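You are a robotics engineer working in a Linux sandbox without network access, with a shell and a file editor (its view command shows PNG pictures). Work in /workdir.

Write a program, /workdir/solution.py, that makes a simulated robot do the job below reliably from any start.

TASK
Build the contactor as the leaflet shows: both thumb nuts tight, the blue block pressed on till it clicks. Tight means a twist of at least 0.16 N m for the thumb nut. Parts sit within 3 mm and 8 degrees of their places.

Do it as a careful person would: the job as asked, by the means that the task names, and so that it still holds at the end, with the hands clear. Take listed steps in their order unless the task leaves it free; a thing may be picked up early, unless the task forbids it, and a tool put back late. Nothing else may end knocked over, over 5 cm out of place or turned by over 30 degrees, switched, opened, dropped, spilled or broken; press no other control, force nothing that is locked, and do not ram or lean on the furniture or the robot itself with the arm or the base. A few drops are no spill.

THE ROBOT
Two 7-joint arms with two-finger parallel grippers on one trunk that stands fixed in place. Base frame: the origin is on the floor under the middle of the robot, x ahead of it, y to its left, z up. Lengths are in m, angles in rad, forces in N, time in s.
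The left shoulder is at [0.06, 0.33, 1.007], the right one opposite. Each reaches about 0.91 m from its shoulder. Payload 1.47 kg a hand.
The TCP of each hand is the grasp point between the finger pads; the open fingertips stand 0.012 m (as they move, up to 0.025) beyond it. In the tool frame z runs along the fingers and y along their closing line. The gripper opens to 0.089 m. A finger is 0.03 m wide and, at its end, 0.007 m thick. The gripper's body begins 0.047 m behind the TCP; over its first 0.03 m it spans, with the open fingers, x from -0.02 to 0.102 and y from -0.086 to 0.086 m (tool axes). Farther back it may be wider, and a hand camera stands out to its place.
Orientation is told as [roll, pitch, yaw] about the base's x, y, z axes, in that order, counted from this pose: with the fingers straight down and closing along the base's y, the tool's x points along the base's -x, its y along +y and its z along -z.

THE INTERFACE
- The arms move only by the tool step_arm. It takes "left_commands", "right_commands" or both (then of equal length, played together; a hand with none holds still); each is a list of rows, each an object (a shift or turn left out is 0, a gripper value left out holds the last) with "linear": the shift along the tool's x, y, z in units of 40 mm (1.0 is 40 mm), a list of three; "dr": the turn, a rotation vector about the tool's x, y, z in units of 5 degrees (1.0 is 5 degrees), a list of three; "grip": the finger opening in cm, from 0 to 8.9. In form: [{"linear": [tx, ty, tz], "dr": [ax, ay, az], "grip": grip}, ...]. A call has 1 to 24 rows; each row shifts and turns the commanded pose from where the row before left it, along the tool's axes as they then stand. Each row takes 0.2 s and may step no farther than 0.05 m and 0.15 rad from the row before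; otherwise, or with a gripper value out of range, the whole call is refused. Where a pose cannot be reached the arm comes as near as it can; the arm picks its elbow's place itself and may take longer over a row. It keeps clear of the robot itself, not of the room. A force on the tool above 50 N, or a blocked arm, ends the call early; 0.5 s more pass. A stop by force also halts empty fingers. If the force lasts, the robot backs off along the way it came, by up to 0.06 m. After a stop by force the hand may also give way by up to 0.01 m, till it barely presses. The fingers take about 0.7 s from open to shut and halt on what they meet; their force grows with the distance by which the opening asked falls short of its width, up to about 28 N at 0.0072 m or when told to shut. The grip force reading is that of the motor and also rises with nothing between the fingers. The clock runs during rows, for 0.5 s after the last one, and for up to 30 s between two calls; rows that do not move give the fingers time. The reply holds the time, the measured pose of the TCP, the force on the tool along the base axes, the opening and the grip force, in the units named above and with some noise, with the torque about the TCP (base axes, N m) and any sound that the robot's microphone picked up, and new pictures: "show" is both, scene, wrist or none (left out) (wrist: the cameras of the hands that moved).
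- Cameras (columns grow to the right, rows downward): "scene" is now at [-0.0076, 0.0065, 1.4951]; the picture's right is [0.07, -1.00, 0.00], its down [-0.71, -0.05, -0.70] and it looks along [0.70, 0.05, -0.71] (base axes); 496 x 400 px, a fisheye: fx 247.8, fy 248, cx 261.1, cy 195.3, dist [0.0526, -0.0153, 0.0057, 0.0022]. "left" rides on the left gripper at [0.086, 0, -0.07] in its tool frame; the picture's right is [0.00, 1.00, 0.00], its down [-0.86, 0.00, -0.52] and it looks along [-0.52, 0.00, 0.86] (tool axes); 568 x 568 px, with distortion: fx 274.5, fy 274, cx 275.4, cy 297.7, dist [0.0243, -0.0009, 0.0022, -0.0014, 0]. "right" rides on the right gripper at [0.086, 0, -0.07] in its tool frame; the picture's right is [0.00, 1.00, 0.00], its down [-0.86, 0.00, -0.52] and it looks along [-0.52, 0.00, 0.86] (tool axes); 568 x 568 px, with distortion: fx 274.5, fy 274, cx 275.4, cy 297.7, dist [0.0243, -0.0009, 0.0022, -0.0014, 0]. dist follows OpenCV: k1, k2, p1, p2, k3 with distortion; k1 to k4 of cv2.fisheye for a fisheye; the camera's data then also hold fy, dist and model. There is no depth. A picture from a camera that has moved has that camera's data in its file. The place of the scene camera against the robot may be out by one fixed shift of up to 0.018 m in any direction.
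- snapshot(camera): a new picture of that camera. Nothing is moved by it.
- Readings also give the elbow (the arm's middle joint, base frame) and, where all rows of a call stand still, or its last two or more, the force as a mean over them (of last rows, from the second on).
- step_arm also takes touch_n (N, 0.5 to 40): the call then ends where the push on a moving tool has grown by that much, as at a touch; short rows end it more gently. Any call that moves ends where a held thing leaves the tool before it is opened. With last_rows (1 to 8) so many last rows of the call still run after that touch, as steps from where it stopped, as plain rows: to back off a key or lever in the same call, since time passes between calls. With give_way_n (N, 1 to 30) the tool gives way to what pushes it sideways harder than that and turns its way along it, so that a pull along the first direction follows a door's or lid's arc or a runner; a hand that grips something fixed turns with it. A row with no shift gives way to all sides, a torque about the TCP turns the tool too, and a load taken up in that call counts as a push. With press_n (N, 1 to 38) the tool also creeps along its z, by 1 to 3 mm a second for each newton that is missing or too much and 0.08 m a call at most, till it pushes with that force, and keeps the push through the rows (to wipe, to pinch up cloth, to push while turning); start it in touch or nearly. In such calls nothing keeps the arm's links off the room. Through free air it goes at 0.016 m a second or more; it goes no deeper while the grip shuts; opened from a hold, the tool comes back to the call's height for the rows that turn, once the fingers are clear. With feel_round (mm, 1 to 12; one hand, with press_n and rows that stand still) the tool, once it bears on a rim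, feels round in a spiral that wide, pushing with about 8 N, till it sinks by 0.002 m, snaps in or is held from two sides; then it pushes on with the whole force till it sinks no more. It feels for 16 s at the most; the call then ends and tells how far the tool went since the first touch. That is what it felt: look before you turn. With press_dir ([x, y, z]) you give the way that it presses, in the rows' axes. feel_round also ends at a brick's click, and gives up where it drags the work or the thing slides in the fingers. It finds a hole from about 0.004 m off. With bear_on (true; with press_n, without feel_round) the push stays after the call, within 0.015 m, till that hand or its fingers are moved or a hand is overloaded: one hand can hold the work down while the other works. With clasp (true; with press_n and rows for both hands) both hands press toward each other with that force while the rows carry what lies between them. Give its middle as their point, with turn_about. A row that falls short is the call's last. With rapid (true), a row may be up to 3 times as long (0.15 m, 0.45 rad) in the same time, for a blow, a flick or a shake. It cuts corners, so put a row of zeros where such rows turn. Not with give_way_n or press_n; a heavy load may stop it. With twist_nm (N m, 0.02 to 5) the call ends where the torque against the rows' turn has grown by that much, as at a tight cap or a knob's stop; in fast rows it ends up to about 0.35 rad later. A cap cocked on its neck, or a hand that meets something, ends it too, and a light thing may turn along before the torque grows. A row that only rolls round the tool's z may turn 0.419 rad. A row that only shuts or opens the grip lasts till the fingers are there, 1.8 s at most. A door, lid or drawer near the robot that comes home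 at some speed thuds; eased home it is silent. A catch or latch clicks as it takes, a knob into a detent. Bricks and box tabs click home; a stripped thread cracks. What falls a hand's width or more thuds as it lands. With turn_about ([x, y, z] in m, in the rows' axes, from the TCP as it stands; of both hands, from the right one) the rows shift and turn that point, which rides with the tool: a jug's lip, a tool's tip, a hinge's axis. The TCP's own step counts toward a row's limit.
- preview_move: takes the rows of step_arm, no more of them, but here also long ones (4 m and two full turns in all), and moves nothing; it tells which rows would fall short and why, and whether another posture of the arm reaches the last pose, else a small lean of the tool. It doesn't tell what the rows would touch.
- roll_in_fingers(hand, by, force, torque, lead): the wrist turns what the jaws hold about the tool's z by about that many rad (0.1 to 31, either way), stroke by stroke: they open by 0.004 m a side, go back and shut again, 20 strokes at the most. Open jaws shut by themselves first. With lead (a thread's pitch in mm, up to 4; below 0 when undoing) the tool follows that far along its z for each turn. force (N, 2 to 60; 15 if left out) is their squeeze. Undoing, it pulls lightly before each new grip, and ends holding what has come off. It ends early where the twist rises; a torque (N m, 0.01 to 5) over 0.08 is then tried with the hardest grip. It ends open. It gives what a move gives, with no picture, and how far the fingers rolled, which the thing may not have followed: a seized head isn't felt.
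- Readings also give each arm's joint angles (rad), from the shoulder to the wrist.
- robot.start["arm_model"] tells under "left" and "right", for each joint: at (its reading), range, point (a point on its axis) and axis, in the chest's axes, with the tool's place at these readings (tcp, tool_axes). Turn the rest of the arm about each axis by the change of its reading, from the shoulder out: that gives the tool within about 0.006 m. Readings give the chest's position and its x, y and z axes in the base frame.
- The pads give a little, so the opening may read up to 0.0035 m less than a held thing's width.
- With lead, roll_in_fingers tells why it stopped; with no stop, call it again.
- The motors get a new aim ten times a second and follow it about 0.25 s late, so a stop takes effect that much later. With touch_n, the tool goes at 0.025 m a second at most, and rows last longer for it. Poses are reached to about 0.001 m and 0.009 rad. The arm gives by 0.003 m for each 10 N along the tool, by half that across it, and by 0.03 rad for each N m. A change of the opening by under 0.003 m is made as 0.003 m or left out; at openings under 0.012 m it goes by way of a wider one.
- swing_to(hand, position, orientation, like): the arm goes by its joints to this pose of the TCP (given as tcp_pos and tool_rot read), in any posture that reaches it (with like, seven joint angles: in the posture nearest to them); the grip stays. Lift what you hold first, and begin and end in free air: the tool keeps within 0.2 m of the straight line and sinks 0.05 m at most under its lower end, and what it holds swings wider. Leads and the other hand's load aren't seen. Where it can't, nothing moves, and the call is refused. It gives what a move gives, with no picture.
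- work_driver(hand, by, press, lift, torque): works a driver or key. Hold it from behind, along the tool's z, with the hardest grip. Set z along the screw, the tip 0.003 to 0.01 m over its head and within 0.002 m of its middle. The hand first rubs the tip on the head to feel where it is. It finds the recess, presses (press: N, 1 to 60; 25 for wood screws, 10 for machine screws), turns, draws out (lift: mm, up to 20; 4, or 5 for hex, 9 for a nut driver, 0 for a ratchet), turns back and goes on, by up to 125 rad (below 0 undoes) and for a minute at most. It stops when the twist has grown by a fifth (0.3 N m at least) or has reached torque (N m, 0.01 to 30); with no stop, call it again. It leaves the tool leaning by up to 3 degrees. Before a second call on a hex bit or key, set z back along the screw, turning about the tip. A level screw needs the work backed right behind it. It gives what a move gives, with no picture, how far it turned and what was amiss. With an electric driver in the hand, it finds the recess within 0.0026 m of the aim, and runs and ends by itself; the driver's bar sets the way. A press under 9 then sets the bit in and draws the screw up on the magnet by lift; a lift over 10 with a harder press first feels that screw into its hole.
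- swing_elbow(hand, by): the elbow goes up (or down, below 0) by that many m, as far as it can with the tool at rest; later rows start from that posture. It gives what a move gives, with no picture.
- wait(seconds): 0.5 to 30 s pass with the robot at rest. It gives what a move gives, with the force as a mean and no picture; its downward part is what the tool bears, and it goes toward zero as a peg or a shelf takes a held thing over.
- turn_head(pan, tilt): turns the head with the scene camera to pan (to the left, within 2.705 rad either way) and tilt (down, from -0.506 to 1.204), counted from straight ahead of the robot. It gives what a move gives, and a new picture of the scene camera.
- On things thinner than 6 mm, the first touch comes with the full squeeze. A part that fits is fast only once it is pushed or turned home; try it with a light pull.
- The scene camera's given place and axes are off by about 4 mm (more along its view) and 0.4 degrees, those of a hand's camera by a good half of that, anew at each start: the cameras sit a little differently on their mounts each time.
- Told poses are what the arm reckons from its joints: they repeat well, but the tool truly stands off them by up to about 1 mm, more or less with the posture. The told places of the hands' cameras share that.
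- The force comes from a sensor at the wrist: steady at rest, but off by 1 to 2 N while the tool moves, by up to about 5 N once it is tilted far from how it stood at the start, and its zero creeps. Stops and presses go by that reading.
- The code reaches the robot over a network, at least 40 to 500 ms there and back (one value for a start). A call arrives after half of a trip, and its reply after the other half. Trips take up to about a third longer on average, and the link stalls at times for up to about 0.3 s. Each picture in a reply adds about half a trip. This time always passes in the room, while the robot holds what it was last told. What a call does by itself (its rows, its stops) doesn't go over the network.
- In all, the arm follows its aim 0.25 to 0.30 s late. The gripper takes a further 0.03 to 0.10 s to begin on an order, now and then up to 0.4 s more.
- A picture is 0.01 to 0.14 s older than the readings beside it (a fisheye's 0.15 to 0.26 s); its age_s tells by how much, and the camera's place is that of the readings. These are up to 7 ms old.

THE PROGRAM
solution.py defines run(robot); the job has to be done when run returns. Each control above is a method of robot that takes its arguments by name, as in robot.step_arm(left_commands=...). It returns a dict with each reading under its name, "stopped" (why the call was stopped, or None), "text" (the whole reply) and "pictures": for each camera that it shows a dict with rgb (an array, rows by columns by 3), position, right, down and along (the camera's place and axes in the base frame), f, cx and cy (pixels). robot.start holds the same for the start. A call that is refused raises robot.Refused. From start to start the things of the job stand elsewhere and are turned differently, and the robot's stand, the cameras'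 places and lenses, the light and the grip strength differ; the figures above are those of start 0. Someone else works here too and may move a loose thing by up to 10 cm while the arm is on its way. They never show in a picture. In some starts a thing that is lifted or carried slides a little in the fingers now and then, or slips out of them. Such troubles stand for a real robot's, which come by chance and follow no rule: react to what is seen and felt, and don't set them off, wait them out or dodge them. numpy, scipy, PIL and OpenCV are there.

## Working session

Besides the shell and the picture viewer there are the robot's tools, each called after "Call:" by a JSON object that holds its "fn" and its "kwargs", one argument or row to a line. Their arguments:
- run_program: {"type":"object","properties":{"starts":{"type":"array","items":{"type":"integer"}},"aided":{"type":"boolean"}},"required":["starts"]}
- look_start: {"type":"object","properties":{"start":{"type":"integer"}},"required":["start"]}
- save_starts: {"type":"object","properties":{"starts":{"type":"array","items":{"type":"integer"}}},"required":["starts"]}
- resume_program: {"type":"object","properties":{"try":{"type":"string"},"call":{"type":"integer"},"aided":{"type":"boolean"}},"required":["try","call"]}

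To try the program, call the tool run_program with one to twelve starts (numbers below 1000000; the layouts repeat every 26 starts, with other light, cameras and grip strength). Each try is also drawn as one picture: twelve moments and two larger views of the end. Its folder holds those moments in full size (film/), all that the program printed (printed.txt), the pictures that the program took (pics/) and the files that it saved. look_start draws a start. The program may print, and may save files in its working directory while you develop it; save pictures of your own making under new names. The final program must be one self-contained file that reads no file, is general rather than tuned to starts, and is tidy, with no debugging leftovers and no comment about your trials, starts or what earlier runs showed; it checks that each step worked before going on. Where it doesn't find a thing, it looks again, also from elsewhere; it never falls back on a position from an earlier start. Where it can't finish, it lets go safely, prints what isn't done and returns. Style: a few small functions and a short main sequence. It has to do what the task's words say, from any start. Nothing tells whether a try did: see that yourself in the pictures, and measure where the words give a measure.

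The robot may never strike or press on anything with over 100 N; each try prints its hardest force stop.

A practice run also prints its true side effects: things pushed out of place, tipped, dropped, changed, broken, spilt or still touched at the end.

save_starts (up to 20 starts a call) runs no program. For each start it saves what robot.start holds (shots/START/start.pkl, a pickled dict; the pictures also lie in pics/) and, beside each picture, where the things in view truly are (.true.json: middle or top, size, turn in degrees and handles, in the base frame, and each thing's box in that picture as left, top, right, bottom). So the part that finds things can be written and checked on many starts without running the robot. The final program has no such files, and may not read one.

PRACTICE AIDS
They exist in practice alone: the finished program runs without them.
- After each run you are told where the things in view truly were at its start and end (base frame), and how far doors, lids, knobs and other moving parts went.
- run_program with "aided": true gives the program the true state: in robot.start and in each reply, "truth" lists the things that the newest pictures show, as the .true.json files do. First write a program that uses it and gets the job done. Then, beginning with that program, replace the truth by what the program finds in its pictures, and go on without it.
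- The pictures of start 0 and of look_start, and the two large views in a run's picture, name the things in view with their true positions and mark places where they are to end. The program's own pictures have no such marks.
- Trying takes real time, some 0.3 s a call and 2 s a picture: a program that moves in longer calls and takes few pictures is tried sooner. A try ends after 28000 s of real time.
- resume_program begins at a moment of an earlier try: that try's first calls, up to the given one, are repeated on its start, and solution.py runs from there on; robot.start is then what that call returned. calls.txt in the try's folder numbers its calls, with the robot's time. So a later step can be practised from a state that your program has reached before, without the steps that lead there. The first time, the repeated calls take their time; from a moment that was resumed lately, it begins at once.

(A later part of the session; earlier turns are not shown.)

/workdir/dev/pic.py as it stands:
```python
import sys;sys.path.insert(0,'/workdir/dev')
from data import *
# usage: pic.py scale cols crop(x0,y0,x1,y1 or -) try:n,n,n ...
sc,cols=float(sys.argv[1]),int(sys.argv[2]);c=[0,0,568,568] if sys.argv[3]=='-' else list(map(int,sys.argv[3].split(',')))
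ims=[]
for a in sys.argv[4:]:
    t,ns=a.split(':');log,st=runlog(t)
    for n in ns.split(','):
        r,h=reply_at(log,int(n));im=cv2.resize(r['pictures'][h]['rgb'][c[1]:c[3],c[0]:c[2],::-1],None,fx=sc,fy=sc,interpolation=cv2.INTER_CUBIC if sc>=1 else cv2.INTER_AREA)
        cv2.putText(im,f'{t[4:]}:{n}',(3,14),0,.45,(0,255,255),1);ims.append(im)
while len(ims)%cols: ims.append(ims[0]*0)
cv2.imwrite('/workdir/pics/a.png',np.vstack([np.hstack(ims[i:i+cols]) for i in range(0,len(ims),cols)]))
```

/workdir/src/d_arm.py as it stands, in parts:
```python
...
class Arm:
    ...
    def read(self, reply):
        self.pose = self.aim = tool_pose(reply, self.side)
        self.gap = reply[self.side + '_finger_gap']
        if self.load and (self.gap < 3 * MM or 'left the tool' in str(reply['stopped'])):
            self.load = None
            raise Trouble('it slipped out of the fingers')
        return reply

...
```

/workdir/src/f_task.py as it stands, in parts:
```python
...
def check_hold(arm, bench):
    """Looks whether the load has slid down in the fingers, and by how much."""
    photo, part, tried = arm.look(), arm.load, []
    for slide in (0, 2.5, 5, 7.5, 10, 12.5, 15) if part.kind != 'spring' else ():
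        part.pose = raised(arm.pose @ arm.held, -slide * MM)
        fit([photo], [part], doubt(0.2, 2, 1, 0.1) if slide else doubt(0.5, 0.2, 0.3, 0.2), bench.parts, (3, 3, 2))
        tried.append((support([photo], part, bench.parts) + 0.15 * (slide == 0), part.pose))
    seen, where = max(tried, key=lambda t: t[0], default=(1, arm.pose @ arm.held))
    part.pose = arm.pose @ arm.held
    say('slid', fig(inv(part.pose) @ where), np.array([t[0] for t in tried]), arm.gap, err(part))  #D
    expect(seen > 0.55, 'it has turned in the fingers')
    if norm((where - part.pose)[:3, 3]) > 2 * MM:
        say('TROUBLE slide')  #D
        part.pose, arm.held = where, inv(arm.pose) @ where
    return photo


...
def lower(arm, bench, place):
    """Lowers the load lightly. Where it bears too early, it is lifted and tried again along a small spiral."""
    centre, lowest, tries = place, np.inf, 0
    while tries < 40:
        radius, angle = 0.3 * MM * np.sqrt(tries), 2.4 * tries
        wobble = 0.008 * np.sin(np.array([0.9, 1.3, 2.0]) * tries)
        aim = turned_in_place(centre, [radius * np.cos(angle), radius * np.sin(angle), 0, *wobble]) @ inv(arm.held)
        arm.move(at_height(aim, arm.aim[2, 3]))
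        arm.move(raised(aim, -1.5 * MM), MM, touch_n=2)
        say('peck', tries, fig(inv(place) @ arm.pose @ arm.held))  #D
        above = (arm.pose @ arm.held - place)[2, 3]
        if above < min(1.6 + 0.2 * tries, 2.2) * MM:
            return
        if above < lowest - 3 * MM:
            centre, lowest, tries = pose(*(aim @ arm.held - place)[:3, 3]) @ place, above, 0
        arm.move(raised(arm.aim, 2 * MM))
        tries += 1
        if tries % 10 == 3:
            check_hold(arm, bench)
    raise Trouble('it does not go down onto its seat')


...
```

Call:
{"fn": "run_program", "kwargs": {
  "starts": [3,27,101,106,107,108,109,110],
  "aided": true
}}

```text
start 3: the program ran to its end; ended at 1262 s after 776 calls; force stops 0; side effects: contactor housing is still touched; picture: runs/017_start3/film.png
truly, at the start (base frame, m): contactor base middle [0.761, 0.0, 0.804], turned -92.0 degrees; buffer pad middle [0.584, 0.196, 0.752], turned -90.0 degrees; magnet core middle [0.659, 0.196, 0.766], turned -90.0 degrees; contactor coil middle [0.599, 0.326, 0.76], turned -90.0 degrees; return spring middle [0.684, 0.351, 0.77], turned -90.0 degrees; return spring middle [0.684, 0.301, 0.77], turned -90.0 degrees; armature carrier middle [0.744, 0.231, 0.774], turned -90.0 degrees; contactor housing middle [0.829, 0.292, 0.788], turned -90.0 degrees; copper terminal middle [0.574, -0.16, 0.754], turned 90.0 degrees; copper terminal middle [0.658, -0.16, 0.754], turned -90.0 degrees; contact bridge middle [0.73, -0.16, 0.752], turned -90.0 degrees; copper terminal middle [0.574, -0.21, 0.754], turned 90.0 degrees; copper terminal middle [0.658, -0.21, 0.754], turned -90.0 degrees; contact bridge middle [0.73, -0.21, 0.752], turned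 -90.0 degrees; copper terminal middle [0.574, -0.26, 0.754], turned 90.0 degrees; copper terminal middle [0.658, -0.26, 0.754], turned -90.0 degrees
truly, at the end (base frame, m): contactor base middle [0.619, 0.0, 0.804], turned -92.0 degrees; contactor coil middle [0.619, -0.001, 0.777], turned -95.0 degrees; return spring middle [0.617, -0.062, 0.776], turned -113.0 degrees; armature carrier middle [0.619, 0.0, 0.82], turned -92.0 degrees; contactor housing middle [0.518, 0.36, 0.961], turned -91.0 degrees; copper terminal middle [0.574, -0.16, 0.754], turned 90.0 degrees; copper terminal middle [0.658, -0.16, 0.754], turned -90.0 degrees; contact bridge middle [0.73, -0.16, 0.752], turned -90.0 degrees; copper terminal middle [0.574, -0.21, 0.754], turned 90.0 degrees; copper terminal middle [0.658, -0.21, 0.754], turned -90.0 degrees; contact bridge middle [0.73, -0.21, 0.752], turned -90.0 degrees; copper terminal middle [0.574, -0.26, 0.754], turned 90.0 degrees; copper terminal middle [0.658, -0.26, 0.754], turned -90.0 degrees; contact bridge middle [0.73, -0.26, 0.752], turned -90.0 degrees; arc cover middle [0.825, -0.27, 0.769], turned -90.0 degrees; thumb nut middle [0.645, -0.32, 0.755], turned -90.0 degrees
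[675] TROUBLE GAVE UP
[755] TROUBLE housing it is no longer where it was
[774] TROUBLE housing it was not found
[774] TROUBLE GAVE UP
[776] CRASH Traceback (most recent call last): File "solution.py", line 929, in run devmain(SPY) ~~~~~~~^^^^^ File "solution.py", line 954, in devmain

start 27: the program ran to its end; ended at 1212 s after 766 calls; force stops 0; side effects: contactor housing is still touched; picture: runs/017_start27/film.png
truly, at the start (base frame, m): contactor base middle [0.731, 0.033, 0.804], turned -54.0 degrees; buffer pad middle [0.578, 0.271, 0.752], turned -101.0 degrees; magnet core middle [0.652, 0.256, 0.766], turned -101.0 degrees; contactor coil middle [0.618, 0.395, 0.76], turned -101.0 degrees; armature carrier middle [0.742, 0.274, 0.774], turned -101.0 degrees; contactor housing middle [0.837, 0.316, 0.788], turned -101.0 degrees; copper terminal middle [0.576, -0.248, 0.754], turned 103.0 degrees; copper terminal middle [0.659, -0.229, 0.754], turned -77.0 degrees; contact bridge middle [0.729, -0.213, 0.752], turned -77.0 degrees; copper terminal middle [0.587, -0.297, 0.754], turned 103.0 degrees; copper terminal middle [0.67, -0.278, 0.754], turned -77.0 degrees; contact bridge middle [0.74, -0.262, 0.752], turned -77.0 degrees; copper terminal middle [0.598, -0.345, 0.754], turned 103.0 degrees; copper terminal middle [0.681, -0.327, 0.754], turned -77.0 degrees; contact bridge middle [0.751, -0.311, 0.752], turned -77.0 degrees; arc cover middle [0.846, -0.3, 0.769], turned -77.0 degrees
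truly, at the end (base frame, m): contactor base middle [0.618, 0.01, 0.804], turned -92.0 degrees; contactor coil middle [0.62, 0.011, 0.777], turned -92.0 degrees; return spring middle [0.617, -0.052, 0.776], turned -114.0 degrees; armature carrier middle [0.619, 0.01, 0.82], turned -92.0 degrees; contactor housing middle [0.515, 0.36, 0.962], turned -90.0 degrees; copper terminal middle [0.576, -0.248, 0.754], turned 103.0 degrees; copper terminal middle [0.659, -0.229, 0.754], turned -77.0 degrees; contact bridge middle [0.729, -0.213, 0.752], turned -77.0 degrees; copper terminal middle [0.587, -0.297, 0.754], turned 103.0 degrees; copper terminal middle [0.67, -0.278, 0.754], turned -77.0 degrees; contact bridge middle [0.74, -0.262, 0.752], turned -77.0 degrees; copper terminal middle [0.598, -0.345, 0.754], turned 103.0 degrees; copper terminal middle [0.681, -0.327, 0.754], turned -77.0 degrees; contact bridge middle [0.751, -0.311, 0.752], turned -77.0 degrees; arc cover middle [0.846, -0.3, 0.769], turned -77.0 degrees; thumb nut middle [0.681, -0.388, 0.755], turned -77.0 degrees
[650] TROUBLE GAVE UP
[745] TROUBLE housing it is no longer where it was
[764] TROUBLE housing it was not found
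[764] TROUBLE GAVE UP
[766] CRASH Traceback (most recent call last): File "solution.py", line 929, in run devmain(SPY) ~~~~~~~^^^^^ File "solution.py", line 954, in devmain

start 101: the program ran to its end; ended at 1399 s after 755 calls; force stops 0; side effects: contactor housing on the floor; picture: runs/017_start101/film.png
truly, at the start (base frame, m): contactor base middle [0.786, 0.0, 0.804], turned -81.0 degrees; buffer pad middle [0.582, 0.183, 0.752], turned -92.0 degrees; magnet core middle [0.657, 0.18, 0.766], turned -92.0 degrees; contactor coil middle [0.601, 0.312, 0.76], turned -92.0 degrees; return spring middle [0.687, 0.334, 0.77], turned -92.0 degrees; armature carrier middle [0.743, 0.212, 0.774], turned -92.0 degrees; contactor housing middle [0.83, 0.269, 0.788], turned -92.0 degrees; copper terminal middle [0.592, -0.153, 0.754], turned 82.0 degrees; copper terminal middle [0.676, -0.164, 0.754], turned -98.0 degrees; contact bridge middle [0.747, -0.174, 0.752], turned -98.0 degrees; copper terminal middle [0.585, -0.202, 0.754], turned 82.0 degrees; copper terminal middle [0.669, -0.214, 0.754], turned -98.0 degrees; contact bridge middle [0.74, -0.224, 0.752], turned -98.0 degrees; copper terminal middle [0.579, -0.252, 0.754], turned 82.0 degrees; copper terminal middle [0.662, -0.263, 0.754], turned -98.0 degrees; contact bridge middle [0.733, -0.273, 0.752], turned -98.0 degrees
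truly, at the end (base frame, m): contactor base middle [0.616, 0.01, 0.804], turned -91.0 degrees; contactor coil middle [0.617, 0.011, 0.777], turned -91.0 degrees; return spring middle [0.637, 0.128, 0.754], turned -91.0 degrees; armature carrier middle [0.616, 0.009, 0.817], turned -90.0 degrees; contactor housing middle [0.572, 0.127, 0.029], turned -19.0 degrees; copper terminal middle [0.592, -0.153, 0.754], turned 82.0 degrees; copper terminal middle [0.676, -0.164, 0.754], turned -98.0 degrees; contact bridge middle [0.747, -0.174, 0.752], turned -98.0 degrees; copper terminal middle [0.585, -0.202, 0.754], turned 82.0 degrees; copper terminal middle [0.669, -0.214, 0.754], turned -98.0 degrees; contact bridge middle [0.74, -0.224, 0.752], turned -98.0 degrees; copper terminal middle [0.579, -0.252, 0.754], turned 82.0 degrees; copper terminal middle [0.662, -0.263, 0.754], turned -98.0 degrees; contact bridge middle [0.733, -0.273, 0.752], turned -98.0 degrees; arc cover middle [0.826, -0.296, 0.769], turned -98.0 degrees; thumb nut middle [0.641, -0.321, 0.755], turned -98.0 degrees
[710] TROUBLE housing it is no longer where it was
[734] TROUBLE housing it is no longer where it was
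[753] TROUBLE housing it was not found
[753] TROUBLE GAVE UP
[755] CRASH Traceback (most recent call last): File "solution.py", line 929, in run devmain(SPY) ~~~~~~~^^^^^ File "solution.py", line 954, in devmain

start 106: the program ran to its end; ended at 1558 s after 727 calls; force stops 0; side effects: none; picture: runs/017_start106/film.png
truly, at the start (base frame, m): contactor base middle [0.718, -0.009, 0.804], turned -63.0 degrees; buffer pad middle [0.611, 0.178, 0.752], turned -79.0 degrees; magnet core middle [0.685, 0.191, 0.766], turned -79.0 degrees; contactor coil middle [0.602, 0.308, 0.76], turned -79.0 degrees; return spring middle [0.681, 0.348, 0.77], turned -79.0 degrees; armature carrier middle [0.762, 0.241, 0.774], turned -79.0 degrees; contactor housing middle [0.835, 0.316, 0.788], turned -79.0 degrees; copper terminal middle [0.556, -0.175, 0.754], turned 93.0 degrees; copper terminal middle [0.64, -0.171, 0.754], turned -87.0 degrees; contact bridge middle [0.712, -0.167, 0.752], turned -87.0 degrees; copper terminal middle [0.558, -0.225, 0.754], turned 93.0 degrees; copper terminal middle [0.643, -0.221, 0.754], turned -87.0 degrees; contact bridge middle [0.714, -0.217, 0.752], turned -87.0 degrees; copper terminal middle [0.561, -0.275, 0.754], turned 93.0 degrees; copper terminal middle [0.645, -0.271, 0.754], turned -87.0 degrees; contact bridge middle [0.717, -0.267, 0.752], turned -87.0 degrees
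truly, at the end (base frame, m): contactor base middle [0.618, 0.009, 0.804], turned -91.0 degrees; armature carrier middle [0.618, 0.01, 0.82], turned -90.0 degrees; contactor housing middle [0.619, 0.01, 0.786], turned -91.0 degrees; copper terminal middle [0.595, 0.044, 0.824], turned 89.0 degrees; copper terminal middle [0.644, 0.044, 0.824], turned -91.0 degrees; contact bridge middle [0.618, 0.044, 0.838], turned -90.0 degrees; copper terminal middle [0.594, 0.011, 0.824], turned 90.0 degrees; copper terminal middle [0.644, 0.01, 0.824], turned -91.0 degrees; arc cover middle [0.618, 0.009, 0.839], turned -90.0 degrees; thumb nut middle [0.617, -0.053, 0.861], turned -98.0 degrees; auxiliary block middle [0.618, 0.009, 0.87], turned -91.0 degrees; kitting board middle [0.692, -0.278, 0.744], turned -87.0 degrees; kitting board middle [0.722, 0.264, 0.751], turned -79.0 degrees
[304] TROUBLE housing it is no longer where it was
[706] TROUBLE block it does not sit in its place
[725] TROUBLE block it was not found
[725] TROUBLE GAVE UP
[727] DONE

start 107: the program ran to its end; ended at 1889 s after 859 calls; force stops 0; side effects: none; picture: runs/017_start107/film.png
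truly, at the start (base frame, m): contactor base middle [0.761, 0.0, 0.804], turned -92.0 degrees; buffer pad middle [0.584, 0.196, 0.752], turned -90.0 degrees; magnet core middle [0.659, 0.196, 0.766], turned -90.0 degrees; contactor coil middle [0.599, 0.326, 0.76], turned -90.0 degrees; return spring middle [0.684, 0.351, 0.77], turned -90.0 degrees; return spring middle [0.684, 0.301, 0.77], turned -90.0 degrees; armature carrier middle [0.744, 0.231, 0.774], turned -90.0 degrees; contactor housing middle [0.829, 0.292, 0.788], turned -90.0 degrees; copper terminal middle [0.574, -0.16, 0.754], turned 90.0 degrees; copper terminal middle [0.658, -0.16, 0.754], turned -90.0 degrees; contact bridge middle [0.73, -0.16, 0.752], turned -90.0 degrees; copper terminal middle [0.574, -0.21, 0.754], turned 90.0 degrees; copper terminal middle [0.658, -0.21, 0.754], turned -90.0 degrees; contact bridge middle [0.73, -0.21, 0.752], turned -90.0 degrees; copper terminal middle [0.574, -0.26, 0.754], turned 90.0 degrees; copper terminal middle [0.658, -0.26, 0.754], turned -90.0 degrees
truly, at the end (base frame, m): contactor base middle [0.615, 0.01, 0.804], turned -91.0 degrees; armature carrier middle [0.614, 0.01, 0.82], turned -91.0 degrees; contactor housing middle [0.615, 0.011, 0.786], turned -91.0 degrees; copper terminal middle [0.612, -0.18, 0.754], turned -91.0 degrees; copper terminal middle [0.612, -0.195, 0.754], turned -90.0 degrees; copper terminal middle [0.591, 0.045, 0.824], turned 89.0 degrees; copper terminal middle [0.59, -0.022, 0.824], turned 89.0 degrees; arc cover middle [0.615, 0.011, 0.839], turned -91.0 degrees; auxiliary block middle [0.615, 0.011, 0.87], turned -90.0 degrees; kitting board middle [0.705, -0.27, 0.744], turned -90.0 degrees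; kitting board middle [0.709, 0.261, 0.751], turned -90.0 degrees
[626] TROUBLE GAVE UP
[838] TROUBLE block it does not sit in its place
[857] TROUBLE block it was not found
[857] TROUBLE GAVE UP
[859] DONE

start 108: the program ran to its end; ended at 1232 s after 763 calls; force stops 0; side effects: contactor housing is still touched; picture: runs/017_start108/film.png
truly, at the start (base frame, m): contactor base middle [0.74, -0.011, 0.804], turned -75.0 degrees; buffer pad middle [0.583, 0.228, 0.752], turned -97.0 degrees; magnet core middle [0.657, 0.219, 0.766], turned -97.0 degrees; contactor coil middle [0.614, 0.355, 0.76], turned -97.0 degrees; return spring middle [0.702, 0.369, 0.77], turned -97.0 degrees; armature carrier middle [0.746, 0.243, 0.774], turned -97.0 degrees; contactor housing middle [0.838, 0.291, 0.788], turned -97.0 degrees; copper terminal middle [0.568, -0.191, 0.754], turned 87.0 degrees; copper terminal middle [0.652, -0.196, 0.754], turned -93.0 degrees; contact bridge middle [0.724, -0.2, 0.752], turned -93.0 degrees; copper terminal middle [0.565, -0.241, 0.754], turned 87.0 degrees; copper terminal middle [0.649, -0.246, 0.754], turned -93.0 degrees; contact bridge middle [0.721, -0.25, 0.752], turned -93.0 degrees; copper terminal middle [0.562, -0.291, 0.754], turned 87.0 degrees; copper terminal middle [0.646, -0.296, 0.754], turned -93.0 degrees; contact bridge middle [0.718, -0.3, 0.752], turned -93.0 degrees
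truly, at the end (base frame, m): contactor base middle [0.617, 0.008, 0.804], turned -91.0 degrees; contactor coil middle [0.617, 0.009, 0.777], turned -91.0 degrees; return spring middle [0.616, -0.054, 0.776], turned -115.0 degrees; armature carrier middle [0.617, 0.008, 0.82], turned -91.0 degrees; contactor housing middle [0.518, 0.36, 0.962], turned -90.0 degrees; copper terminal middle [0.568, -0.191, 0.754], turned 87.0 degrees; copper terminal middle [0.652, -0.196, 0.754], turned -93.0 degrees; contact bridge middle [0.724, -0.2, 0.752], turned -93.0 degrees; copper terminal middle [0.565, -0.241, 0.754], turned 87.0 degrees; copper terminal middle [0.649, -0.246, 0.754], turned -93.0 degrees; contact bridge middle [0.721, -0.25, 0.752], turned -93.0 degrees; copper terminal middle [0.562, -0.291, 0.754], turned 87.0 degrees; copper terminal middle [0.646, -0.296, 0.754], turned -93.0 degrees; contact bridge middle [0.718, -0.3, 0.752], turned -93.0 degrees; arc cover middle [0.812, -0.316, 0.769], turned -93.0 degrees; thumb nut middle [0.629, -0.355, 0.755], turned -93.0 degrees
[659] TROUBLE GAVE UP
[742] TROUBLE housing it is no longer where it was
[761] TROUBLE housing it was not found
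[761] TROUBLE GAVE UP
[763] CRASH Traceback (most recent call last): File "solution.py", line 929, in run devmain(SPY) ~~~~~~~^^^^^ File "solution.py", line 954, in devmain

start 109: the program ran to its end; ended at 783 s after 464 calls; force stops 0; side effects: contactor housing is still touched; picture: runs/017_start109/film.png
truly, at the start (base frame, m): contactor base middle [0.717, -0.002, 0.804], turned -84.0 degrees; buffer pad middle [0.627, 0.187, 0.752], turned -78.0 degrees; magnet core middle [0.701, 0.203, 0.766], turned -78.0 degrees; contactor coil middle [0.615, 0.318, 0.76], turned -78.0 degrees; return spring middle [0.693, 0.36, 0.77], turned -78.0 degrees; armature carrier middle [0.777, 0.255, 0.774], turned -78.0 degrees; contactor housing middle [0.847, 0.331, 0.788], turned -78.0 degrees; copper terminal middle [0.577, -0.19, 0.754], turned 90.0 degrees; copper terminal middle [0.662, -0.191, 0.754], turned -90.0 degrees; contact bridge middle [0.734, -0.192, 0.752], turned -90.0 degrees; copper terminal middle [0.577, -0.24, 0.754], turned 90.0 degrees; copper terminal middle [0.662, -0.241, 0.754], turned -90.0 degrees; contact bridge middle [0.733, -0.242, 0.752], turned -90.0 degrees; copper terminal middle [0.577, -0.29, 0.754], turned 90.0 degrees; copper terminal middle [0.661, -0.291, 0.754], turned -90.0 degrees; contact bridge middle [0.733, -0.292, 0.752], turned -90.0 degrees
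truly, at the end (base frame, m): contactor base middle [0.615, 0.008, 0.804], turned -90.0 degrees; magnet core middle [0.615, 0.008, 0.772], turned -90.0 degrees; contactor coil middle [0.615, 0.008, 0.777], turned -90.0 degrees; return spring middle [0.648, 0.131, 0.754], turned -44.0 degrees; armature carrier middle [0.615, 0.007, 0.817], turned -90.0 degrees; contactor housing middle [0.517, 0.36, 0.962], turned -90.0 degrees; copper terminal middle [0.577, -0.19, 0.754], turned 90.0 degrees; copper terminal middle [0.662, -0.191, 0.754], turned -90.0 degrees; contact bridge middle [0.734, -0.192, 0.752], turned -90.0 degrees; copper terminal middle [0.577, -0.24, 0.754], turned 90.0 degrees; copper terminal middle [0.662, -0.241, 0.754], turned -90.0 degrees; contact bridge middle [0.733, -0.242, 0.752], turned -90.0 degrees; copper terminal middle [0.577, -0.29, 0.754], turned 90.0 degrees; copper terminal middle [0.661, -0.291, 0.754], turned -90.0 degrees; contact bridge middle [0.733, -0.292, 0.752], turned -90.0 degrees; arc cover middle [0.828, -0.302, 0.769], turned -90.0 degrees
[381] TROUBLE GAVE UP
[443] TROUBLE housing it is no longer where it was
[462] TROUBLE housing it was not found
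[462] TROUBLE GAVE UP
[464] CRASH Traceback (most recent call last): File "solution.py", line 929, in run devmain(SPY) ~~~~~~~^^^^^ File "solution.py", line 954, in devmain

start 110: the program ran to its end; ended at 623 s after 302 calls; force stops 0; side effects: contactor housing is still touched; picture: runs/017_start110/film.png
truly, at the start (base frame, m): contactor base middle [0.761, -0.03, 0.804], turned -107.0 degrees; buffer pad middle [0.589, 0.278, 0.752], turned -104.0 degrees; magnet core middle [0.662, 0.26, 0.766], turned -104.0 degrees; contactor coil middle [0.635, 0.401, 0.76], turned -104.0 degrees; armature carrier middle [0.753, 0.273, 0.774], turned -104.0 degrees; contactor housing middle [0.85, 0.311, 0.788], turned -104.0 degrees; copper terminal middle [0.584, -0.193, 0.754], turned 85.0 degrees; copper terminal middle [0.668, -0.201, 0.754], turned -95.0 degrees; contact bridge middle [0.739, -0.208, 0.752], turned -95.0 degrees; copper terminal middle [0.579, -0.243, 0.754], turned 85.0 degrees; copper terminal middle [0.663, -0.251, 0.754], turned -95.0 degrees; contact bridge middle [0.735, -0.258, 0.752], turned -95.0 degrees; copper terminal middle [0.575, -0.293, 0.754], turned 85.0 degrees; copper terminal middle [0.659, -0.301, 0.754], turned -95.0 degrees; contact bridge middle [0.73, -0.307, 0.752], turned -95.0 degrees; arc cover middle [0.824, -0.326, 0.769], turned -95.0 degrees
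truly, at the end (base frame, m): contactor base middle [0.614, 0.01, 0.804], turned -90.0 degrees; contactor coil middle [0.614, 0.01, 0.777], turned -90.0 degrees; return spring middle [0.615, -0.052, 0.776], turned -78.0 degrees; armature carrier middle [0.614, 0.01, 0.82], turned -90.0 degrees; contactor housing middle [0.517, 0.36, 0.961], turned -90.0 degrees; copper terminal middle [0.584, -0.193, 0.754], turned 85.0 degrees; copper terminal middle [0.668, -0.201, 0.754], turned -95.0 degrees; contact bridge middle [0.739, -0.208, 0.752], turned -95.0 degrees; copper terminal middle [0.579, -0.243, 0.754], turned 85.0 degrees; copper terminal middle [0.663, -0.251, 0.754], turned -95.0 degrees; contact bridge middle [0.735, -0.258, 0.752], turned -95.0 degrees; copper terminal middle [0.575, -0.293, 0.754], turned 85.0 degrees; copper terminal middle [0.659, -0.301, 0.754], turned -95.0 degrees; contact bridge middle [0.73, -0.307, 0.752], turned -95.0 degrees; arc cover middle [0.824, -0.326, 0.769], turned -95.0 degrees; thumb nut middle [0.64, -0.359, 0.755], turned -95.0 degrees
[258] TROUBLE housing it is no longer where it was
[281] TROUBLE housing it is no longer where it was
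[300] TROUBLE housing it was not found
[300] TROUBLE GAVE UP
[302] CRASH Traceback (most recent call last): File "solution.py", line 929, in run devmain(SPY) ~~~~~~~^^^^^ File "solution.py", line 954, in devmain
```

```bash
cd /workdir && for s in 3 27 101 106 107 108 109 110; do echo "== $s: $(grep -E "TROUBLE" runs/017_start$s/say.txt | sed 's/TROUBLE //; s/it is no longer where it was/GONE/; s/it does not go down onto its seat/NOSEAT/; s/it slipped out of the fingers/SLIP/; s/it has turned in the fingers/TURNED/; s/it does not sit in its place/UNSEATED/' | tr '\n' ' ')"; done; python3 dev/slides.py 017_start{3,27,101,106,107,108,109,110} | cut -c1-130;  sed -n '/===== housing/,$p' runs/017_start109/say.txt | cut -c1-190 | head -24
```

```text
== 3: [165] slide [213] spring UNSEATED [356] spring NOSEAT [509] spring NOSEAT [667] spring NOSEAT [675] GAVE UP [755] housing GONE [774] housing it was not found [774] GAVE UP 
== 27: [178] spring UNSEATED [329] spring NOSEAT [487] spring NOSEAT [641] spring NOSEAT [650] GAVE UP [745] housing GONE [764] housing it was not found [764] GAVE UP 
== 101: [118] slide [169] spring UNSEATED [324] spring NOSEAT [479] spring NOSEAT [636] spring NOSEAT [638] TROUBLE2 SLIP [640] GAVE UP [654] spring GONE [674] spring it was not found [674] GAVE UP [710] housing GONE [734] housing GONE [753] housing it was not found [753] GAVE UP 
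== 106: [140] spring GONE [151] spring GONE [184] spring UNSEATED [196] spring GONE [199] GAVE UP [304] housing GONE [706] block UNSEATED [725] block it was not found [725] GAVE UP 
== 107: [86] pad UNSEATED [105] pad it was not found [105] GAVE UP [223] spring UNSEATED [242] spring it was not found [242] GAVE UP [307] housing GONE [351] terminal GONE [421] terminal the fingers did not get round it [523] terminal the fingers did not get round it [537] terminal the fingers did not get round it [551] terminal the fingers did not get round it [565] terminal the fingers did not get round it [568] GAVE UP [581] terminal the fingers did not get round it [595] terminal the fingers did not get round it [609] terminal the fingers did not get round it [623] terminal the fingers did not get round it [626] GAVE UP [838] block UNSEATED [857] block it was not found [857] GAVE UP 
== 108: [166] spring UNSEATED [309] spring NOSEAT [477] spring NOSEAT [650] spring NOSEAT [659] GAVE UP [742] housing GONE [761] housing it was not found [761] GAVE UP 
== 109: [270] spring NOSEAT [282] spring GONE [331] spring GONE [346] spring GONE [361] spring GONE [381] spring it was not found [381] GAVE UP [443] housing GONE [462] housing it was not found [462] GAVE UP 
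== 110: [142] spring GONE [219] carrier GONE [258] housing GONE [281] housing GONE [300] housing it was not found [300] GAVE UP 
017_start3 11 grips
   [162] r coil t1-2 d[ -0.3  -0.8 -13.1] tilt 0 z0.787
017_start27 11 grips
   [668] spring t8-9 d[-0.4  0.9  2. ] tilt 0 z0.9366
017_start101 10 grips
   [116] r coil t3-9 d[-0.7 -0.4 -3.7] tilt 0 z0.9051
   [638] spring LOST t203-207 tcp[603.4 145.2 939. ] -> [0.618, 0.073, 0.776] yaw -95.0 tilt 0
017_start106 23 grips
017_start107 24 grips
017_start108 11 grips
017_start109 8 grips
   [238] spring t112-114 d[-0.2  0.7  1.9] tilt 1 z0.9138
017_start110 8 grips
   [155] spring t2-8 d[1.1 0.7 0.6] tilt 4 z0.8965
[427] ===== housing t 717.3
[427] hold 0.005 [11.93 20. -0. ]
[427] via [770. 280. 748. 0. 0. -119.6]
[430] locate housing [847.2 331.5 747.8 0. 0. -78.1] by [0. -0.3 0. 0. ] [0.81] [0.84 0.46 0.82 0.35 0.81 0.81] T[-0.2 -0.5 0.7] 0 0
[432] locate housing [847. 331.5 747.4 0. 0. -78.1] by [0.1 -0.2 -0.3 0. ] [0.82, 0.87] [0.83 0.45 0.42 0.43 0.45 0.85] T[-0. -0.5 1.1] 0 0
[434] gripped 0.0053 [12.12 19.88 -0.11]
[439] hold 0.058 [60.4 8. 0. ]
[443] locate housing [769.8 278.5 748. 0. 0. -118.5] by [1.4 0.6 0. 1.1] [0.06] [0.09 0.03 0.07 0.03 0.06 0.06] T[-27.8 -50.5 68.5] 89 21
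[443] TROUBLE housing it is no longer where it was
[443] ===== trouble t 746.4
[450] gather housing 0 [0.07]
[450] truth [([0.565, 0.269, 0.953], -90.0, 6)]
[452] gather housing 0 [0.09]
[452] truth [([0.575, 0.029, 0.954], -90.0, 6)]
[454] gather housing 0 [0.1]
[454] truth [([0.686, 0.3, 0.954], -90.0, 6)]
[456] gather housing 0 [0.06]
[456] truth [([0.685, 0.029, 0.954], -90.0, 6)]
[458] gather housing 0 []
[458] truth [([0.498, 0.149, 0.952], -90.0, 15)]
[460] gather housing 0 [0.08]
[460] truth [([0.565, 0.42, 0.953], -90.0, 6)]
[462] gather housing 0 [0.09]
[462] truth [([0.565, -0.08, 0.953], -90.0, 6)]
```

```bash
cd /workdir
grep -h "locate spring" runs/017_start{3,27,106,107,109,110}/say.txt | sed -E 's/locate spring //; s/ 0\. 0\. [-0-9. ]+\]/]/; s/\] \[[0-9. ]+\] T/] T/' | cut -c1-110 | awk 'NR%2==0' | head -30; grep -B9 "TROUBLE block it does" runs/017_start106/say.txt | cut -c1-170;  grep -B12 "TROUBLE pad it does" runs/017_start107/say.txt | cut -c1-170
```

```text
[184] [683.3 301. 745.6] by [0. -0.4 -2.4 0.2] [0.66, 0.66] T[0.7 0. 2.4] -0 0
[218] [684.2 351.3 748.] by [-3.3 1.6 0. 0. ] [0.76] T[-0.2 -0.3 0. ] 0 0
[372] [620.3 180. 748.] by [2.1 1.4 0. 0. ] [0.66] T[-0.3 0. 0. ] -0 0
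[525] [681.5 179.5 748.] by [-0.7 0.4 0. 0. ] [0.72] T[-0.5 -0.5 0. ] 0 0
[685] [590.9 219.7 748.] by [1.3 -0.5 0. 0. ] [0.69] T[0.1 0.3 0. ] -0 0
[710] [616.4 -62.2 748.] by [-0.3 0.8 -0.7 0. ] [0.78, 0.65] T[0.6 0.2 6. ] 0 0
[144] [696.5 355.3 745.8] by [0.6 -1.5 -2.2 0.2] [0.53, 0.61] T[0.5 -1.3 2.2] 0 0
[183] [707.7 404.9 748.] by [0.1 4.1 0. 0. ] [0.67] T[-0.7 -1.9 0. ] -0 0
[347] [620.7 240.9 748.] by [-3.1 0.6 0. 0. ] [0.59] T[0.3 -0.9 0. ] -0 0
[504] [667.2 260.7 748.] by [0.6 1.1 0. 0. ] [0.55] T[-1.2 -1.7 0. ] -0 0
[660] [591.2 280.4 748.] by [-1.3 -1.8 0. 0. ] [0.64] T[-0.2 -1.4 0. ] -0 0
[695] [616.6 -50.8 748.3] by [0.2 0.2 -0.1 -0.1] [0.7, 0.47] T[0.4 -1.2 5.7] -0 0
[140] [684. 346.3 747.7] by [-0.9 -0.2 -0.3 -0.1] [0.4, 0.42] T[-3. 1.7 0.3] -0 0
[161] [682.4 346.8 748.] by [-1.9 2.6 0. 0. ] [0.53] T[-1.4 1.2 0. ] -0 0
[184] [615.1 68.5 747.5] by [1.7 -1. -1.2 0. ] [0.59, 0.3] T[0.9 1.5 6.5] 0 0
[196] [690.5 297.4 745.5] by [0.1 -0.9 -2.5 0.3] [0.5, 0.44] T[-0.5 1.6 2.5] -0 0
[213] [690.2 297.6 738.7] by [0. -1.4 -9.3 0.2] [0.66, 0.6] T[-0.2 1.4 9.3] -0 0
[169] [684.9 301.9 748.] by [1. 2.1 0. 0. ] [0.61] T[-0.9 -0.9 0. ] -0 0
[195] [616.9 71.7 747.8] by [-0.3 1.2 -0.8 0. ] [0.68, 0.46] T[-0.9 0.3 6.2] -0 0
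[202] [684.3 351.3 746.4] by [-0.4 0. -1.6 -0.2] [0.69, 0.67] T[-0.3 -0.3 1.6] 0 0
[135] [704.2 311.2 748.] by [-4.4 1.3 0. 0. ] [0.48] T[-1.2 -0.2 0. ] -0 0
[282] [691.5 358.1 748.] by [-2.7 3.7 0. 0. ] [0.3] T[1.5 1.9 0. ] -0 0
[294] [692.9 360.4 746.1] by [-0.5 -0.2 -1.9 -0.2] [0.58, 0.67] T[0.1 -0.4 1.9] 0 0
[329] [657.2 133.8 748.] by [-1.9 3.5 0. 0. ] [0.61] T[-9.2 -2.8 -16. ] 0 90
[344] [652.5 129.4 748.] by [2.7 -1.4 0. -0.1] [0.47] T[-4.5 1.6 -16. ] -0 90
[359] [653.4 130.1 748.] by [1.6 -0.7 0. 0.5] [0.5] T[-5.4 0.9 -16. ] 0 90
[140] [712.1 355.3 748.] by [-2.5 4.6 0. 0. ] [0.56] T[-0.1 0.7 0. ] -0 0
[148] [724.1 404.1 748.] by [-3.7 1.7 0. 0. ] [0.62] T[-0.1 -0.1 0. ] 0 0
[179] [615.3 72.3 747.5] by [-0.5 1. -1.1 0. ] [0.47, 0.71] T[-1.3 -1.3 6.5] 0 0
[191] [709.2 341.7 745.1] by [0.4 -0.3 -2.9 0. ] [0.58, 0.52] T[0.8 0.3 2.9] 0 0
[693] slid [0.2 -0.5 0. -0.1 -0.1 0. ] [0.94 0.34 0.33 0.24 0.21 0.4 0.3 ] 0.044
[693] locate cover [617.5 7.8 818.6 0. 0. -90.3] by [0.1 0. 0.2 0. ] [0.96, 0.89] [0.95] T[-0.5 1.2 -2.8] 0 0
[695] peck 0 [0. 0.1 0.9 -0.1 0. -0.3]
[700] press 15 [-4.4, -3.3, 15.5] [0.44 0.7 1.48] None
[701] HEARD snap
[701] press 24 [-6.4, -3.6, 23.1] [1.34 1.7 -0.32] snap
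[706] locate cover [618.1 8.1 818.5 0. 0. -90.3] by [-0.3 0.6 -0.1 0. ] [0.94, 0.03] [0.64 0.61 0.4 0.25 0.22 0.61] T[-42.1 0.9 3.3] 0 23
[706] locate block [617.2 7.9 853.6 0. 0. -90.2] by [-0.1 -0.3 -1. 0.1] [0.8, 0.28] [0.54 0.28 0.33 0.28 0.37 0.51]
[706] seated False [0. 0. 0. 0. 0. 0.]
[706] TROUBLE block it does not sit in its place
[63] locate pad [584.4 196.4 748.4 0. 0. -90. ] by [0. 0. 0.1 -0.1] [1.0, 0.98] [1.02] T[-0.4 -0.4 0.1] -0 0
[65] gripped 0.0181 [89.99 -0. 0. ]
[69] slid [-0.4 0.2 -0.1 0. 0.2 -0.1] [0.85 0.8 0.38 0.39 0.32 0.34 0.34] 0.0181 T[0.2 0.1 0.2] 1 0
[69] locate base [614.6 8.8 740.9 0. 0. -90.8] by [0.5 -0.9 0. -0.2] [0.89] [0.92] T[-0.6 0.2 -0.4] -0 0
[72] slid [-0.2 0.3 0. 0. 0. 0. ] [1.01 0.96 0.62 0.44 0.13 0. 0. ] 0.0181 T[-0.1 0.8 0.2] -0 0
[72] locate base [614.6 9.6 740.6 0. 0. -90.8] by [-0.9 0. -0.3 0. ] [0.71, 0.83] [0.74 0.75 0.66 0.31 0.29 0.71] T[-0.6 -0.6 -0.1] -0 0
[74] peck 0 [-0.4 0.7 2.7 0. 0. -0.2]
[77] peck 1 [-0.1 0. 2.9 -0.3 0. 0.3]
[80] peck 2 [0.6 0.1 -1.3 -0.5 0.5 -0.2]
[86] locate base [614.9 9. 740.3 0. 0. -90.7] by [0.6 0.3 -0.3 0. ] [0.87, 0.85] [0.89 0.53 0.86 0.61 0.52 0.86] T[-0.9 -0. 0.2] -0 0
[86] locate pad [614.2 9.5 743.3 0. 0. -90.5] by [-0.4 -0.7 -3. 0.2] [1.0, 1.0] [1.03] T[-0.2 -0.5 3.2] 1 0
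[86] seated True [-0.4 -0.7 -3. 0. 0. 0.2]
[86] TROUBLE pad it does not sit in its place
```

```bash
cd /workdir && python3 dev/pic.py 1.5 4 170,200,390,440 017_start106:140,151,182,184 017_start3:211,213 017_start107:84,86 017_start106:704,706 017_start107:419 017_start110:142
```

```text
Traceback (most recent call last):
  File "/workdir/dev/pic.py", line 9, in <module>
    r,h=reply_at(log,int(n));im=cv2.resize(r['pictures'][h]['rgb'][c[1]:c[3],c[0]:c[2],::-1],None,fx=sc,fy=sc,interpolation=cv2.INTER_CUBIC if sc>=1 else cv2.INTER_AREA)
        ~~~~~~~~^^^^^^^^^^^^
  File "/workdir/dev/data.py", line 39, in reply_at
    r=log[n][2];h,=r['pictures'];r=dict(r);p=dict(r['pictures'][h]);p['rgb']=cv2.imread(p['file'])[:,:,::-1].copy();r['pictures']={h:p};return r,h
                ^^
ValueError: not enough values to unpack (expected 1, got 0)
```

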